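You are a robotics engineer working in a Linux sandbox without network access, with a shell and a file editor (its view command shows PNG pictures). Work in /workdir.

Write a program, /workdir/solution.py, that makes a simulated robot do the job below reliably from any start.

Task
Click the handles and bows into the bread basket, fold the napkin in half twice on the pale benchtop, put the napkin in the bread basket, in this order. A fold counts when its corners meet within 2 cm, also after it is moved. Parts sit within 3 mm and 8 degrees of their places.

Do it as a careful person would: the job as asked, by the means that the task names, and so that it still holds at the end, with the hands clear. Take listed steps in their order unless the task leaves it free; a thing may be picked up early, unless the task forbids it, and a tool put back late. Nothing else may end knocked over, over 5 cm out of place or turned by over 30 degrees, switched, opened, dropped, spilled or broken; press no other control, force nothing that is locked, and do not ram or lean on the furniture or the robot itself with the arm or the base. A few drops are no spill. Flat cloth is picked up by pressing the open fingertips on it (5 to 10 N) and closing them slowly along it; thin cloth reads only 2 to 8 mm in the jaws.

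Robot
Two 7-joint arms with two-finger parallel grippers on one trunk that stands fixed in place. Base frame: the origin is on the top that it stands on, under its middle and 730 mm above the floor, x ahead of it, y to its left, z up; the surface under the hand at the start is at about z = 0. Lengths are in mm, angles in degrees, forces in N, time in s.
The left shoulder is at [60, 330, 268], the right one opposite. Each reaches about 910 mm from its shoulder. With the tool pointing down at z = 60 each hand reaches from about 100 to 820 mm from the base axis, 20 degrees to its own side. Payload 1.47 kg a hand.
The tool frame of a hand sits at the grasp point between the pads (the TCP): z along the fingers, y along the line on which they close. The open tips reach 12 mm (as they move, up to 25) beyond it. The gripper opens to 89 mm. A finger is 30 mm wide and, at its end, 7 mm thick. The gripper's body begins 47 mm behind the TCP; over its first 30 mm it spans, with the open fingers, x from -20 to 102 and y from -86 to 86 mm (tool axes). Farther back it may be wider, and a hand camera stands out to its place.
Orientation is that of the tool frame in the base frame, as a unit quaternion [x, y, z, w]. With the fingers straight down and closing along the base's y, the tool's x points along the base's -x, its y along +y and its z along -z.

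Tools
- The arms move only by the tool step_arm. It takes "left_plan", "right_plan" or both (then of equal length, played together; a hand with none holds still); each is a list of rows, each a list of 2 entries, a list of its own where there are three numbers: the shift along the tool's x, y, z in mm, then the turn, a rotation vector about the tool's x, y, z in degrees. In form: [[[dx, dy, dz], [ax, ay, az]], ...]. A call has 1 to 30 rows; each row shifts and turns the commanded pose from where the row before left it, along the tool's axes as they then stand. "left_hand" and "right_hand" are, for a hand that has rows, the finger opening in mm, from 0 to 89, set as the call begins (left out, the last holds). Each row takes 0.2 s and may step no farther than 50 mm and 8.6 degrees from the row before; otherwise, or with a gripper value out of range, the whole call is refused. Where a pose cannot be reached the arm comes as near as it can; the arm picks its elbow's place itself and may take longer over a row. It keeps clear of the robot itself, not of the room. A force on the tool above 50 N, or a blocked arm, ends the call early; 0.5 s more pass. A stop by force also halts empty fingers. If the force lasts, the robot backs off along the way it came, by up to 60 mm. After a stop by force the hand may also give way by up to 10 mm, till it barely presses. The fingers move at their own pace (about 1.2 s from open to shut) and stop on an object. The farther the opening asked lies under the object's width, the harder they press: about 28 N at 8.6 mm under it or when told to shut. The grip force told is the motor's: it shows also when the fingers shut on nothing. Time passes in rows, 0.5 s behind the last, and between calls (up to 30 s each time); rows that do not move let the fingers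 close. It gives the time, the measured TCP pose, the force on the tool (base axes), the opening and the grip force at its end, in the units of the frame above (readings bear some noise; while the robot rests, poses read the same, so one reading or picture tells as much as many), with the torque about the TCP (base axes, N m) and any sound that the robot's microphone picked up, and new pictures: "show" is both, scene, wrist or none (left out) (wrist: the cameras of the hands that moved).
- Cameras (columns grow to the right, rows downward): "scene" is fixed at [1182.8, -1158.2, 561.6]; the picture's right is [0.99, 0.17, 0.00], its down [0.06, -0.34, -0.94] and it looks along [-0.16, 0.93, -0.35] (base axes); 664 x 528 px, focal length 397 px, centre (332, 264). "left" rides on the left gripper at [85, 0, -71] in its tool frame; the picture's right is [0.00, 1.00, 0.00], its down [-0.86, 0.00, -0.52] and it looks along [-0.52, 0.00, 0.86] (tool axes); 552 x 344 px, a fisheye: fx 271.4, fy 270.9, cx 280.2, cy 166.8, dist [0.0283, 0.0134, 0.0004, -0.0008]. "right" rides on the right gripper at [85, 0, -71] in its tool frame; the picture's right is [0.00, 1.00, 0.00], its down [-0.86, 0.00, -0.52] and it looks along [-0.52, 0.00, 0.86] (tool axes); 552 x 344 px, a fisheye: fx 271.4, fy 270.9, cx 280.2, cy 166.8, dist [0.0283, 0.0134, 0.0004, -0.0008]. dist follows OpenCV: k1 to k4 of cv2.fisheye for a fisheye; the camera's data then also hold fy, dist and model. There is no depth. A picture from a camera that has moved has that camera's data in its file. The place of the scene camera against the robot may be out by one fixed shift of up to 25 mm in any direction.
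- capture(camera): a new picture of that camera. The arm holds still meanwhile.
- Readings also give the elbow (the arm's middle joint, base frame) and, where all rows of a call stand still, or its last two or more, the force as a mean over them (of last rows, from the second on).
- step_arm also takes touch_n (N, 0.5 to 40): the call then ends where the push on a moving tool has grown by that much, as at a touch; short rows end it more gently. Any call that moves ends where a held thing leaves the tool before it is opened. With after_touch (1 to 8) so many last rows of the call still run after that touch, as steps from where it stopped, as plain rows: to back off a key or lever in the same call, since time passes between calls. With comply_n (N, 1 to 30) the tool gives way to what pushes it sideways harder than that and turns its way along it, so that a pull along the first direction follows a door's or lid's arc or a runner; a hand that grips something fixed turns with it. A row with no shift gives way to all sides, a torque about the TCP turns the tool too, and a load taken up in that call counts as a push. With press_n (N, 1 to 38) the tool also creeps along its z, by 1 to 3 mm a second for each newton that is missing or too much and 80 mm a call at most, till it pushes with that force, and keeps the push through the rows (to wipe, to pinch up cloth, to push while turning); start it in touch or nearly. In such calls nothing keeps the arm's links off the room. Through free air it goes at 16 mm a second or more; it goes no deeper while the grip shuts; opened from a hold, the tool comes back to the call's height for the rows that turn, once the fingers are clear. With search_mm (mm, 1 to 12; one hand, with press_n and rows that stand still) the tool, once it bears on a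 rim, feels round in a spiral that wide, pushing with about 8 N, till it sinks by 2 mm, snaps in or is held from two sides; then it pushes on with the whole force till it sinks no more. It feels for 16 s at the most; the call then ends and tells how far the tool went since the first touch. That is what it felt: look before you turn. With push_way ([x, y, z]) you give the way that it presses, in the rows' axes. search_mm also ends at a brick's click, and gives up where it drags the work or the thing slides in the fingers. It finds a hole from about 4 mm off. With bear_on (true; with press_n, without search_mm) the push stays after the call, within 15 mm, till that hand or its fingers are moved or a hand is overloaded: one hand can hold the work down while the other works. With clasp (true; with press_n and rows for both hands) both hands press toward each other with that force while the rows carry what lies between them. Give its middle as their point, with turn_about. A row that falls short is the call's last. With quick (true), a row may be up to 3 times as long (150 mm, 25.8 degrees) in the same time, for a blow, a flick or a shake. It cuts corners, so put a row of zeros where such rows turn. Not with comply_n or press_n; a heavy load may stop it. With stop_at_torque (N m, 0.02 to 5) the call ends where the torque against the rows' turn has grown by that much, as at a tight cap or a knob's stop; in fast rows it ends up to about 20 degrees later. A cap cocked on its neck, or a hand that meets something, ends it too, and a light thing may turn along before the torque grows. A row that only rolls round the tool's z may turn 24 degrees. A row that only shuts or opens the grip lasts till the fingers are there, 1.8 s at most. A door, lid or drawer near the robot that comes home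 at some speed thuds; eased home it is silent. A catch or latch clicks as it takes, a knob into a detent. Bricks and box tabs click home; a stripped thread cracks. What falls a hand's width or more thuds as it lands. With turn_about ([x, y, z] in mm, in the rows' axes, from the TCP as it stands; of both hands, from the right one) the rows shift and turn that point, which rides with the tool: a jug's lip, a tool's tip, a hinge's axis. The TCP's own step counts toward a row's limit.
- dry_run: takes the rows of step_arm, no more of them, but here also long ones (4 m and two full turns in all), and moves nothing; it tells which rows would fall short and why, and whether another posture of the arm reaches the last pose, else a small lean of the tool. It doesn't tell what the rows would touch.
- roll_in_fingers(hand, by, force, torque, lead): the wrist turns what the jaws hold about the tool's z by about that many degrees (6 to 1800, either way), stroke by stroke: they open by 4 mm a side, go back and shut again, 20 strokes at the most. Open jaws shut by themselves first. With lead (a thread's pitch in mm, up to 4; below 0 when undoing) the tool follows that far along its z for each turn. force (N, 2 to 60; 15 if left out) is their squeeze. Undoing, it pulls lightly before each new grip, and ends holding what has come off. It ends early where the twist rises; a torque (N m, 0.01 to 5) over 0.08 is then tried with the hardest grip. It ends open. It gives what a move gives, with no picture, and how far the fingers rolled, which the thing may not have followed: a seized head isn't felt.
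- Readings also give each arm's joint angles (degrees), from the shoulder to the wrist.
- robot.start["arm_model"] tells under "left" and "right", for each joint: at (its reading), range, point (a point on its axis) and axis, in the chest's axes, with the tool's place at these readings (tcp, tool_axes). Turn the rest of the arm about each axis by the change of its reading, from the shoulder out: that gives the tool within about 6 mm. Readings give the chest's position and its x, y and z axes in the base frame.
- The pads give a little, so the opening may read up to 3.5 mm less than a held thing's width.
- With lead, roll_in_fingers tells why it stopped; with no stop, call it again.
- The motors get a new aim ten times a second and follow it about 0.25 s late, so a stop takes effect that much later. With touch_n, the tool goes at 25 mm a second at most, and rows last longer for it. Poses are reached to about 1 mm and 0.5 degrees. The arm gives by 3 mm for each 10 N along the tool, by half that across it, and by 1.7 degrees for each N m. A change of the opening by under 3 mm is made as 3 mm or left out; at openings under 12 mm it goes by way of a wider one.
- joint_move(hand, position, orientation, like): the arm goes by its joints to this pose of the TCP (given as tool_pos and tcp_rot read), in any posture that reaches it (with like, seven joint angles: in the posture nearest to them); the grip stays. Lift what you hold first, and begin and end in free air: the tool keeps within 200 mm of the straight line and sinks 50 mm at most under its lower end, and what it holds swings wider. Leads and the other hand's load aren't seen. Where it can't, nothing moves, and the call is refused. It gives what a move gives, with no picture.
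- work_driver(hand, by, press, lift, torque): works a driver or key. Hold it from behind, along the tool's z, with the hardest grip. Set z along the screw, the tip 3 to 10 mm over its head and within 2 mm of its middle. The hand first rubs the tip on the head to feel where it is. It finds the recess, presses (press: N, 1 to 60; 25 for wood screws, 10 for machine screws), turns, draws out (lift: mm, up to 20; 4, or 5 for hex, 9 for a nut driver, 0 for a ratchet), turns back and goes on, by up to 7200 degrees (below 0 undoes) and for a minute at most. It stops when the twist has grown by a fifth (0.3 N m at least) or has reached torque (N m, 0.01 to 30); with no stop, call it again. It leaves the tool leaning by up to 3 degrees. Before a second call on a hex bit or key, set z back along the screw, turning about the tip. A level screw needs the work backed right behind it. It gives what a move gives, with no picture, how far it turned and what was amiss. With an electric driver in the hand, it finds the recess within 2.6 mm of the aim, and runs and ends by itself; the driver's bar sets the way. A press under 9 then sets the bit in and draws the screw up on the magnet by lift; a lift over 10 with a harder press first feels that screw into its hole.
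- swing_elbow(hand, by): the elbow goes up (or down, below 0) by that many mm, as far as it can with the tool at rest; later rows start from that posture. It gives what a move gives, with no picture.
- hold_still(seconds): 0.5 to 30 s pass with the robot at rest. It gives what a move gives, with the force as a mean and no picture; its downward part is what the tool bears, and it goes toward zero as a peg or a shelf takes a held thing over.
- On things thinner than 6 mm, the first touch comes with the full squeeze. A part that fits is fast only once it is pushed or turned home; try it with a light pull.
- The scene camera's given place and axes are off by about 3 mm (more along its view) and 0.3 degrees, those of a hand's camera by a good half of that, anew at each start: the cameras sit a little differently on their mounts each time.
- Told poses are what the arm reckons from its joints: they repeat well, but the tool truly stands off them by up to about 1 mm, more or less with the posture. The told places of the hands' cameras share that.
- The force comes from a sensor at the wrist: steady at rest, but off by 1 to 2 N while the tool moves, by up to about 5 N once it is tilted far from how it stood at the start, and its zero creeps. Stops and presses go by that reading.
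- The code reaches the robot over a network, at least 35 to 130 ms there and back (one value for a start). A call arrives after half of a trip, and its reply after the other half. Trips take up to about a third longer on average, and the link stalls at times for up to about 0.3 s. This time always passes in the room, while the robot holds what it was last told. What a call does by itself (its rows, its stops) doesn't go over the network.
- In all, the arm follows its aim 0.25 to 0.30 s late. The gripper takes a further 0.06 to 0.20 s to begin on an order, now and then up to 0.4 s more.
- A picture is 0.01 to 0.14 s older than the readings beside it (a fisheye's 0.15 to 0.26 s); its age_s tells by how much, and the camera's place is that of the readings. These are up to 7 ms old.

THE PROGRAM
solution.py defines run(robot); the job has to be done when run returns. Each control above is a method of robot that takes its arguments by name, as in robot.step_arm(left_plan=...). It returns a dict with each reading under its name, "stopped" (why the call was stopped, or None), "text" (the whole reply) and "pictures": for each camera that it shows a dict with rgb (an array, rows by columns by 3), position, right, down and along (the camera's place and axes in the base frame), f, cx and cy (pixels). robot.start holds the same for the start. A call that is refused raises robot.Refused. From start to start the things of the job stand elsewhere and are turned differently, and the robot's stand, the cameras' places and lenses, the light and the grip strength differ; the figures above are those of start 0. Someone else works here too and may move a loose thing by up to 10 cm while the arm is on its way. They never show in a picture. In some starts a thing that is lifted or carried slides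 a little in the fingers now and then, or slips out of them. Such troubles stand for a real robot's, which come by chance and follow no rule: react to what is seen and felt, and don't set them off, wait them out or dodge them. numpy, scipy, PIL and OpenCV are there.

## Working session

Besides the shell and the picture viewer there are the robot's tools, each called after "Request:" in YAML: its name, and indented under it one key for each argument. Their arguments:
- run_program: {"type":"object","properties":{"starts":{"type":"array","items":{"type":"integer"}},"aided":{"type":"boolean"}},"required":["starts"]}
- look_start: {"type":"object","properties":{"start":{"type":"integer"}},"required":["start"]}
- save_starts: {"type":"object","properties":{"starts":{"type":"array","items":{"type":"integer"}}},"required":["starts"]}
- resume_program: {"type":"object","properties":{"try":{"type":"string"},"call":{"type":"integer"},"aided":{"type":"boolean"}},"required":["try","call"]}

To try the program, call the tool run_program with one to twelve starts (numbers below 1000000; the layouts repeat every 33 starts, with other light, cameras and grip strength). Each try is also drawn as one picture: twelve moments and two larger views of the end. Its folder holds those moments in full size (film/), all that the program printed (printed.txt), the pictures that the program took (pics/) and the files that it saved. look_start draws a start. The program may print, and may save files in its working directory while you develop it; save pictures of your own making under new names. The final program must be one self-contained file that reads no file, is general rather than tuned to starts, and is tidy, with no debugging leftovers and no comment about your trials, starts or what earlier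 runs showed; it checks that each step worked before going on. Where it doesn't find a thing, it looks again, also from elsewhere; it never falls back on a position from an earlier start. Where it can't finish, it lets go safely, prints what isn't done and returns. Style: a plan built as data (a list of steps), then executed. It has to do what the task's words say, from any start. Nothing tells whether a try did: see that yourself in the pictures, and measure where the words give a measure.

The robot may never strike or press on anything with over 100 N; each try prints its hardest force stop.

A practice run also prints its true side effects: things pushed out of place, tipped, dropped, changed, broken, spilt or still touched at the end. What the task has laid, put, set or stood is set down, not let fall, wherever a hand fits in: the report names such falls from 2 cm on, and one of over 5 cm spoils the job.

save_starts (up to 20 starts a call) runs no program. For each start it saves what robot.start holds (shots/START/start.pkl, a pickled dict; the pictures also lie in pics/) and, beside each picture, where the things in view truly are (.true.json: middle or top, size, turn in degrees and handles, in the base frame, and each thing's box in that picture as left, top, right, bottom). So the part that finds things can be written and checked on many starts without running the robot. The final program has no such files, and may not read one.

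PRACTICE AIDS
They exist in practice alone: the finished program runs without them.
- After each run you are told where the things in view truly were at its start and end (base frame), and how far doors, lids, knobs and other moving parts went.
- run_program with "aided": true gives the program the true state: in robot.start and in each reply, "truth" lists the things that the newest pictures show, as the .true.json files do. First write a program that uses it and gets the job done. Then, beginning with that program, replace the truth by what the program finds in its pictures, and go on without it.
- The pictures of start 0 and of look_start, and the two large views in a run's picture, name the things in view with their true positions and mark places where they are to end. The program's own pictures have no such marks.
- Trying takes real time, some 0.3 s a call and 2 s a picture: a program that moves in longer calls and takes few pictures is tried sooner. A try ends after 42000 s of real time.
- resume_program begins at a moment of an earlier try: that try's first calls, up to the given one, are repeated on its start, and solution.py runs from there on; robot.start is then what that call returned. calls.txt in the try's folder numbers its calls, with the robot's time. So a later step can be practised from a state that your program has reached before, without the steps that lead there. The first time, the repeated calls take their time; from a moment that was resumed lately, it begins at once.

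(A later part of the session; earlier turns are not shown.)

```bash
cd /workdir; wc -l src/*; cat src/a_head.py src/b_geom.py src/c_arm.py
```

```text
    14 src/a_head.py
   113 src/b_geom.py
   374 src/c_arm.py
   102 src/d_view.py
   129 src/e_napsee.py
    86 src/f_things.py
   136 src/g_bow.py
   214 src/h_scene.py
   385 src/k_parts.py
   369 src/m_napkin.py
    47 src/x_steps.py
  1969 total
"""Clicks the handles and bows into the bread basket, folds the napkin twice and lays it in.

Lengths are in mm, angles in degrees, forces in N; places are in the robot's base frame.
"""
import contextlib
import functools
import itertools
from typing import Callable, NamedTuple

import cv2
import numpy as np
from scipy import cluster, ndimage, optimize
from scipy.spatial.transform import Rotation

# ---------------------------------------------------------------- geometry

UP = np.array([0.0, 0.0, 1.0])


class Setback(Exception):
    """A try at a step went wrong; the step may be tried again."""


def unit(v):
    v = np.asarray(v, float)
    return v / (np.linalg.norm(v, axis=-1, keepdims=True) + 1e-12)


def norm(v):
    return np.linalg.norm(v, axis=-1)


def way(yaw):
    """The level unit vector of a heading."""
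    return np.array([np.cos(np.radians(yaw)), np.sin(np.radians(yaw)), 0.0])


def heading(v):
    return float(np.degrees(np.arctan2(v[1], v[0])))


def wrap(angle, period=360.0):
    return (angle + period / 2) % period - period / 2


def at_height(p, z):
    return np.array([p[0], p[1], z], float)


def apart(a, b):
    """The level distance between points."""
    return norm(np.asarray(a)[..., :2] - np.asarray(b)[..., :2])


def turn(vector):
    """The matrix of a rotation vector in degrees."""
    return cv2.Rodrigues(np.radians(np.asarray(vector, float)))[0]


def turn_of(matrix):
    return Rotation.from_matrix(matrix).as_rotvec(degrees=True)


def bending(one, other):
    """The least turn that takes one direction to another."""
    return Rotation.align_vectors([other], [one])[0].as_matrix()


def pointing(yaw, lean=0.0):
    """Tool axes with the fingers down, the camera looking toward yaw and the tips leaning that way."""
    return turn([0, 0, yaw]) @ turn([0, 180 - lean, 0])


class Pose(NamedTuple):
    p: np.ndarray
    R: np.ndarray

    def shifted(self, by):
        return Pose(self.p + by, self.R)

    def lifted_to(self, z):
        return Pose(at_height(self.p, z), self.R)

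    def to_base(self, points):
        return self.p + np.asarray(points, float) @ self.R.T

    def to_own(self, points):
        return (np.asarray(points, float) - self.p) @ self.R

    def carrying(self, other):
        """The pose, in the base frame, of what has the pose other in this frame."""
        return Pose(self.to_base(other.p), self.R @ other.R)

    def inverse(self):
        return Pose(-self.p @ self.R, self.R.T)


def level(p, yaw):
    return Pose(np.asarray(p, float), turn([0, 0, yaw]))


def turned(pose, vector):
    """The pose turned about its own axes."""
    return Pose(pose.p, pose.R @ turn(vector))


def tilt(vector):
    """The angle between a unit vector and the upright."""
    return float(np.degrees(np.arccos(np.clip(vector[2], -1, 1))))


def cheapest(options):
    """Options, given with their costs, in the order of these; without those of endless cost."""
    return sorted((option for option in options if np.isfinite(option[0])), key=lambda option: option[0])


def best_first(rough, refine):
    """Yields what refine makes of rough options, with the costs, cheapest first, refining no more than is needed."""
    rough, ready = cheapest(rough), []
    while rough or ready:
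        if rough and (not ready or rough[0][0] + 2 < ready[0][0]):
            cost, option = rough.pop(0)
            ready = cheapest(ready + [(cost + more, refined) for more, refined in refine(option)])
        else:
            yield ready.pop(0)


# ---------------------------------------------------------------- arms

STILL = [[0, 0, 0], [0, 0, 0]]
WIDE = 89                 # the full opening
WRIST = 247               # from the TCP back to the wrist's last bend
TRAVEL_Z = 190            # height of the TCP above which nothing on the bench is in the way
LOW_TRAVEL_Z = 150        # the same where the arm can't get that high
BENCH_DEPTH = 800
WALL_GAP = 90             # what joints keep from the wall behind the bench
SIGHT = 18                # how far the middle of a hand's clear view leans from the fingers' way
PARK_YAW = {"left": -15, "right": 200}      # from the bench's length
POST = np.array([[0, 0, 30, 55], [0, 0, 100, 55]] + [[-0.27 * z, 0, 100 + z, 45] for z in range(75, 500, 75)])
HAND = np.array([[0, 0, -110, 42], [0, 45, -65, 25], [0, -45, -65, 25], [78, 0, -80, 38], [0, 0, 0, 25]])


def between(*poses):
    """The poses with others put in between, so that no step is long."""
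    steps = [poses[0]]
    for a, b in zip(poses, poses[1:]):
        spin = turn_of(a.R.T @ b.R)
        count = int(max(norm(b.p - a.p) / 130, norm(spin) / 50)) + 1
        steps += [Pose(a.p + (b.p - a.p) * i / count, a.R @ turn(spin * i / count)) for i in range(1, count)] + [b]
    return steps


def gap(balls, others):
    """The least room between two sets of balls, given as rows of x, y, z and radius."""
    return (norm(balls[:, None, :3] - others[:, :3]) - balls[:, None, 3] - others[:, 3]).min()


def cylinder(radius, *heights):
    return np.array([radius * way(angle) + z * UP for angle in range(0, 360, 30) for z in heights])


def in_a_row(*shifts):
    return [(shift, 0) for shift in shifts]


def tip_depth(opening):
    """How far the fingertips reach beyond the TCP."""
    return float(np.interp(opening, [0, 15, 30, 45, 55, 70, 89], [24.6, 25.4, 25, 23.7, 22.1, 18.9, 12.6]))


@functools.cache
def hand_points(opening):
    """Points on the hand's outside in the tool frame, from the fingertips back to the wrist."""
    half, tip = opening / 2, tip_depth(opening)
    edge = [(15, half, tip), (15, half + 7.5, tip), (15, half + 7.5, tip - 8), (15, half + 8, tip - 16), (15, half + 9, tip - 26),
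            (15, half + 12, tip - 37), (15, half + 19, tip - 46), (15, half + 28, tip - 58),
            (20, 56 + opening / 3, -47), (20, 25, -47), (20, 56 + opening / 3, -80)]
    fingers = [(x * a, y * b, z) for x, y, z in edge for a in (-1, -0.5, 0, 0.5, 1) for b in (-1, 1)]
    camera = [(x, y, z) for x in (45, 60, 75, 90, 102) for y in (-22, 0, 22) for z in (-47, -90)]
    return np.vstack([fingers, camera, cylinder(42, -100, -125, -150, -175, -200)])


class Box(NamedTuple):
    pose: Pose
    half: tuple

    def distance(self, points):
        beyond = np.abs(self.pose.to_own(points)) - self.half
        return norm(np.maximum(beyond, 0)) + np.minimum(beyond.max(-1), 0)


def room(pose, opening, boxes):
    """How far the hand keeps from some boxes."""
    points = pose.to_base(hand_points(opening))
    return min((box.distance(points).min() for box in boxes if apart(box.pose.p, pose.p) < 400), default=np.inf)


class Arm:
    """The readings and the kinematics of one arm."""

    def __init__(self, rig, name, model, chest):
        self.rig, self.name, self.side = rig, name, 1 if name == "left" else -1
        self.parked = self.stays = False      # stays: it holds something where it is while the other arm works
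        self.hang = 0                         # how far what it holds reaches below the fingertips
        self.mount = level([0, 0, 0], 0)      # where its camera truly sits, in the camera's told frame
        self.rest, self.limits = np.radians(model["at"]), np.radians(model["range"])
        self.points, self.axes = chest.to_base(model["point"]), unit(model["axis"]) @ chest.R.T
        self.tool = chest.carrying(Pose(model["tcp"], Rotation.from_matrix(np.transpose(model["tool_axes"])).as_matrix()))
        self.base, self.sense = at_height(self.points[0], 0), np.sign(self.axes[0, 2])

    def read(self, what):
        return self.rig.reply[f"{self.name}_{what}"]

    @property
    def pose(self):
        return Pose(np.array(self.read("tool_pos")), Rotation.from_quat(self.read("tcp_rot")).as_matrix())

    @property
    def opening(self):
        return self.read("opening")

    @property
    def joints(self):
        return np.radians(self.read("joint angles"))

    @property
    def force(self):
        return np.array(self.rig.reply.get(f"{self.name}_mean force") or self.read("ft_force"))

    def chain(self, q):
        """The tool's pose and the joints' points and axes at these joint angles (radians)."""
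        R, t, points, axes = np.eye(3), np.zeros(3), np.empty((7, 3)), np.empty((7, 3))
        for i, vector in enumerate(self.axes * (q - self.rest)[:, None]):
            points[i], axes[i] = R @ self.points[i] + t, R @ self.axes[i]
            R = R @ cv2.Rodrigues(vector)[0]
            t = points[i] - R @ self.points[i]
        return Pose(t, R).carrying(self.tool), points, axes

    def balls(self, q):
        """Balls that stand for the arm, from its foot to its hand."""
        tool, points, _ = self.chain(q)
        shoulder, elbow, wrist = points[1], points[3], points[4]
        centres = [self.base + 40 * UP, self.base + 150 * UP, shoulder, (shoulder + elbow) / 2, elbow,
                   (2 * elbow + wrist) / 3, (elbow + 2 * wrist) / 3, wrist, points[6], *tool.to_base(HAND[:, :3])]
        return np.c_[centres, [78, 78, 100, 125, 110, 55, 55, 55, 55, *HAND[:, 3]]]

    def solve(self, pose, q):
        """The joint angles that lead from q to a pose; None where it is out of reach that way."""
        low, high = self.limits[:, 0] + 0.1, self.limits[:, 1] - 0.1
        low[3] = 0.72
        for _ in range(20):
            tool, points, axes = self.chain(q)
            error = np.r_[pose.p - tool.p, 200 * cv2.Rodrigues(pose.R @ tool.R.T)[0].ravel()]
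            if np.abs(error).max() < 1:
                return q
            ease = np.array([1, 1, 0.3, 1, 1, 1, 1])
            for _ in range(2):
                J = np.vstack([np.cross(axes, tool.p - points).T, 200 * axes.T]) * ease
                step = ease * (J.T @ np.linalg.solve(J @ J.T + 100 * np.eye(6), error))
                ease = ease * ~((q <= low) & (step < 0) | (q >= high) & (step > 0))
            q = np.clip(q + step / max(1, np.abs(step).max() / 0.6), low, high)
        return None

    def seeds(self, pose):
        """Rough postures for a pose, elbow up: the wrist as usual and, close by, turned over."""
        wrist = pose.p - WRIST * pose.R[:, 2] - self.base
        roll = heading(wrist) - heading(pose.R[:, 1]) - 90
        yield np.radians([self.sense * heading(wrist), 5, 0, 105, 0, 65, self.sense * wrap(roll)])
        for side in (1, -1) if norm(wrist[:2]) < 300 else ():
            yield np.radians([self.sense * heading(wrist), -20, 0, 150, 160 * side, -50,
                              self.sense * wrap(roll + 180) + 15 * side])

    def posture(self, *poses):
        """The strain of going through these poses in the easiest posture, and the joint angles at each."""
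        best = np.inf, None
        for q in self.seeds(poses[0]):
            path, stops, least = [], [], 45
            for pose in between(*poses):
                q = self.solve(pose, q)
                least = min(least, -np.inf if q is None else self.rig.leeway(self, q))
                if least < 0:
                    break
                path.append(q)
                stops += [q] * any(pose is given for given in poses)
            else:
                d = np.abs(np.degrees(path))
                strain = (((d[:, 3] - 100) / 52) ** 4 + (d[:, 2] / 50) ** 2 + (d[:, 4] / 100) ** 2
                          + (np.maximum(0, 35 - d[:, 5]) / 15) ** 2 + (d[:, 6] / 135) ** 4).max() + ((45 - least) / 15) ** 2
                if strain < best[0]:
                    best = strain, stops
        return best

    def strain(self, *poses):
        return self.posture(*poses)[0]

    def above(self, *poses):
        """The pose in free air from which the hand comes down to these poses."""
        overs = [poses[0].lifted_to(max(poses[0].p[2], z)) for z in (TRAVEL_Z + self.hang, TRAVEL_Z, LOW_TRAVEL_Z)]
        return next((over for over in overs if np.isfinite(self.strain(over, *poses))), overs[-1])

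    def easiest(self, p, yaw):
        """The pose at a place with the tips leant outward or inward as far as eases the arm."""
        across = np.cross(unit(at_height(p, 0) - self.base), UP)
        poses = {lean: Pose(p, turn(lean * across) @ pointing(yaw)) for lean in (0, 14, 28, 42, -14, -28)}
        return poses[min(poses, key=lambda lean: self.strain(poses[lean]) + (lean / 25) ** 2)]


class Rig:
    """Moves the two arms and keeps the newest readings."""

    def __init__(self, robot):
        self.robot, self.reply, self.bench = robot, robot.start, None
        self.boxes, self.snapped = [], False      # what stands on the bench; whether a click has been heard
        self.losses = []                          # the places under the hands when things left them, the latest first
        chest = Pose(np.array(robot.start["chest position"]), np.transpose(robot.start["chest axes"]))
        self.arms = [Arm(self, name, robot.start["arm_model"][name], chest) for name in ("left", "right")]

    def other(self, arm):
        return self.arms[1 - self.arms.index(arm)]

    def call(self, control, **args):
        try:
            self.reply = getattr(self.robot, control)(**args)
        except self.robot.Refused as refusal:
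            raise Setback(f"{control} was refused: {refusal}") from None
        self.snapped |= "heard: snap" in self.reply["text"]
        if "left the tool" in str(self.reply["stopped"]):
            self.losses[:0] = [at_height(arm.pose.p, 0) for arm in self.arms if not arm.parked]
        return self.reply

    def leeway(self, arm, q):
        """How far a posture keeps from the other arm's foot; below zero also where it would touch anything else."""
        balls = arm.balls(q)
        if self.bench is not None and self.bench.to_own(balls[4:, :3])[:, 1].max() > BENCH_DEPTH - WALL_GAP:
            return -1
        low = balls[4:9][balls[4:9, 2] - balls[4:9, 3] < 110]
        if len(low) and min([(low[:, 2] - low[:, 3]).min()] + [(box.distance(low[:, :3]) - low[:, 3]).min() for box in self.boxes]) < 15:
            return -1
        other = self.other(arm)
        if other.stays and gap(balls[2:], other.balls(other.joints)[2:]) < 10:
            return -1
        if gap(balls[4:], POST) < 0 or gap(balls[7:], balls[:3]) < -10:
            return -1
        return gap(balls[4:], balls[:3] + np.r_[other.base - arm.base, 0])

    def strain(self, paths):
        """The strain of taking one arm or both along their poses, in step."""
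        total, shapes = 0, []
        for arm, poses in paths.items():
            strain, stops = arm.posture(*poses)
            if stops is None:
                return np.inf
            total += strain
            shapes.append([arm.balls(q) for q in stops])
        least = min(map(gap, *shapes)) if len(shapes) == 2 else np.inf
        return total + (max(0, 25 - least) / 15) ** 2 if least > -5 else np.inf

    def rows(self, paths, stride, swing):
        """The rows that take each arm along its poses, all arms in step."""
        plans = {arm: [] for arm in paths}
        now = {arm: arm.pose for arm in paths}
        for goals in zip(*paths.values()):
            legs = {arm: (goal.p - now[arm].p, turn_of(now[arm].R.T @ goal.R)) for arm, goal in zip(paths, goals)}
            count = max(int(max(norm(shift) / stride, norm(spin) / swing)) + 1 for shift, spin in legs.values())
            for (arm, (shift, spin)), goal in zip(legs.items(), goals):
                for i in range(count):
                    own = shift @ now[arm].R @ turn(spin * i / count)
                    plans[arm].append([(own / count).tolist(), (spin / count).tolist()])
                now[arm] = goal
        return plans

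    def play(self, plans, opening=None, **options):
        """Runs rows; tells why they were stopped, if they were."""
        for first in range(0, max(map(len, plans.values())), 30):
            args = {f"{arm.name}_plan": rows[first:first + 30] for arm, rows in plans.items()}
            if opening is not None:
                args.update({f"{arm.name}_hand": float(opening) for arm in plans})
            for arm in plans:
                arm.parked = False
            if self.call("step_arm", **args, **options)["stopped"]:
                break
        return self.reply["stopped"]

    def glide_all(self, paths, stride=35, swing=8, **options):
        plans = self.rows(paths, stride, swing)
        return self.play({arm: rows + [STILL] for arm, rows in plans.items()}, **options)

    def glide(self, arm, *poses, **options):
        return self.glide_all({arm: poses}, **options)

    def reach(self, arm, *poses, **options):
        """Glides through free air and makes sure that the tool arrives."""
        stopped = self.glide(arm, *poses, **options)
        if not stopped and norm(arm.pose.p - poses[-1].p) > 1.2:
            stopped = self.glide(arm, poses[-1])
        if stopped or norm(arm.pose.p - poses[-1].p) > 5:
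            raise Setback(f"the {arm.name} hand did not get to its place: {stopped or 'out of reach'}")

    def wait(self, arm, rows=1, **options):
        return self.play({arm: [STILL] * rows}, **options)

    def can_glide(self, paths):
        plans = self.rows(paths, 4000, 360)
        text = self.robot.dry_run(**{f"{arm.name}_plan": rows for arm, rows in plans.items()})["text"]
        return "fall short" not in text

    def rise(self, arm):
        """Takes the hand straight up, clear of all that stands on the bench."""
        if arm.pose.p[2] < LOW_TRAVEL_Z - 5:
            self.glide(arm, arm.above(arm.pose))

    def swing_to(self, arm, pose, *onward):
        """Goes by the joints to a pose in free air, in a posture that suits the onward poses too."""
        stops = arm.posture(pose, *onward)[1]
        if stops is None:
            raise Setback(f"the {arm.name} hand can't reach {pose.p.round()}")
        self.rise(arm)
        arm.parked = False
        for _ in range(8):
            if self.swing(arm, pose, stops[0]) or not any(self.swing(arm, arm.chain(q)[0], q) for q in self.stopovers(arm, stops[0])):
                break
        if norm(arm.pose.p - pose.p) > 10:
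            raise Setback(f"the {arm.name} arm finds no way to {pose.p.round()}")

    def swing(self, arm, pose, q):
        """One move by the joints; tells whether the way was free and the robot took it on."""
        other = self.other(arm)
        if min(gap(arm.balls(step)[2:], other.balls(other.joints)[2:]) for step in np.linspace(arm.joints, q, 12)[1:]) < -10:
            return False
        try:
            self.call("joint_move", hand=arm.name, position=pose.p.tolist(),
                      orientation=Rotation.from_matrix(pose.R).as_quat().tolist(), like=np.degrees(q).tolist())
        except Setback:
            return False
        if self.reply["stopped"]:
            raise Setback(f"the {arm.name} arm was held up: {self.reply['stopped']}")
        return True

    def stopovers(self, arm, goal):
        """Yields postures, safe to go to, in which some of the joints have turned toward a goal."""
        other = self.other(arm)
        for joints, share in itertools.product(([5], [4, 6], [0, 1, 2, 3], range(7)), (1, 0.5)):
            change = share * (goal - arm.joints) * np.isin(range(7), joints)
            if np.abs(change).max() > 0.2 and all(
                    self.leeway(arm, q) > 0 and arm.chain(q)[0].p[2] > LOW_TRAVEL_Z - 10
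                    and gap(arm.balls(q)[2:], other.balls(other.joints)[2:]) > 0 for q in arm.joints + np.linspace(0, change, 9)[1:]):
                yield arm.joints + change

    def park(self, arm):
        """Swings the arm out along the bench, away from the work."""
        if not arm.parked and not arm.stays:
            yaw = heading(self.bench.R[:, 0]) + PARK_YAW[arm.name]
            self.swing_to(arm, Pose(arm.base + 590 * way(yaw) + 280 * UP, pointing(yaw + 180)))
            arm.parked = True

    def travel(self, arm, *poses):
        """Brings the hand over the first of some poses, at a height where it touches nothing."""
        self.park(self.other(arm))
        self.swing_to(arm, arm.above(*poses), *poses)

    def try_travel(self, arm, *poses, onward=()):
        """Travels, if the arm can and then also gets through the poses; tells whether it did."""
        try:
            self.park(self.other(arm))
            stays, self.other(arm).stays = self.other(arm).stays, False
            try:
                self.swing_to(arm, arm.above(*poses), *poses, *onward)
            finally:
                self.other(arm).stays = stays
        except Setback:
            return False
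        return self.can_glide({arm: poses})

    def see(self, arm):
        return View(self.robot.capture(camera=arm.name)["pictures"][arm.name], arm.opening, arm.mount)

    def look(self, target, distance, shifts=((0, 0),), arms=None, yaws=range(0, 360, 30), slants=(0, 15, 30, 45)):
        """Views of a target from the easiest pose, with the camera shifted sideways and ahead by each of some amounts."""
        options = []
        for arm, yaw, slant in itertools.product(arms or self.arms, yaws, slants):
            R = pointing(yaw, slant - SIGHT)
            eye = target + distance * (np.cos(np.radians(slant)) * UP - np.sin(np.radians(slant)) * way(yaw))
            poses = [Pose(eye - R @ CAMERA.p + aside * R[:, 1] + ahead * way(yaw), R) for aside, ahead in shifts]
            if min(room(pose, 0, self.boxes) for pose in poses) < 20:
                continue
            moving = 0.3 * (arm.parked and not self.other(arm).parked) + norm(turn_of(arm.pose.R.T @ R)) / 600
            options.append((arm.strain(*poses) + abs(slant - slants[0]) / 25 + moving, arm, poses))
        for cost, arm, poses in sorted(options, key=lambda option: option[0])[:6]:
            if np.isfinite(cost):
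                try:
                    self.travel(arm, *poses)
                    views = []
                    for pose in poses:
                        self.reach(arm, pose, opening=0)
                        views.append(self.see(arm))
                    return views
                except Setback:
                    continue
        raise Setback(f"no hand can look at {target.round()}")
```

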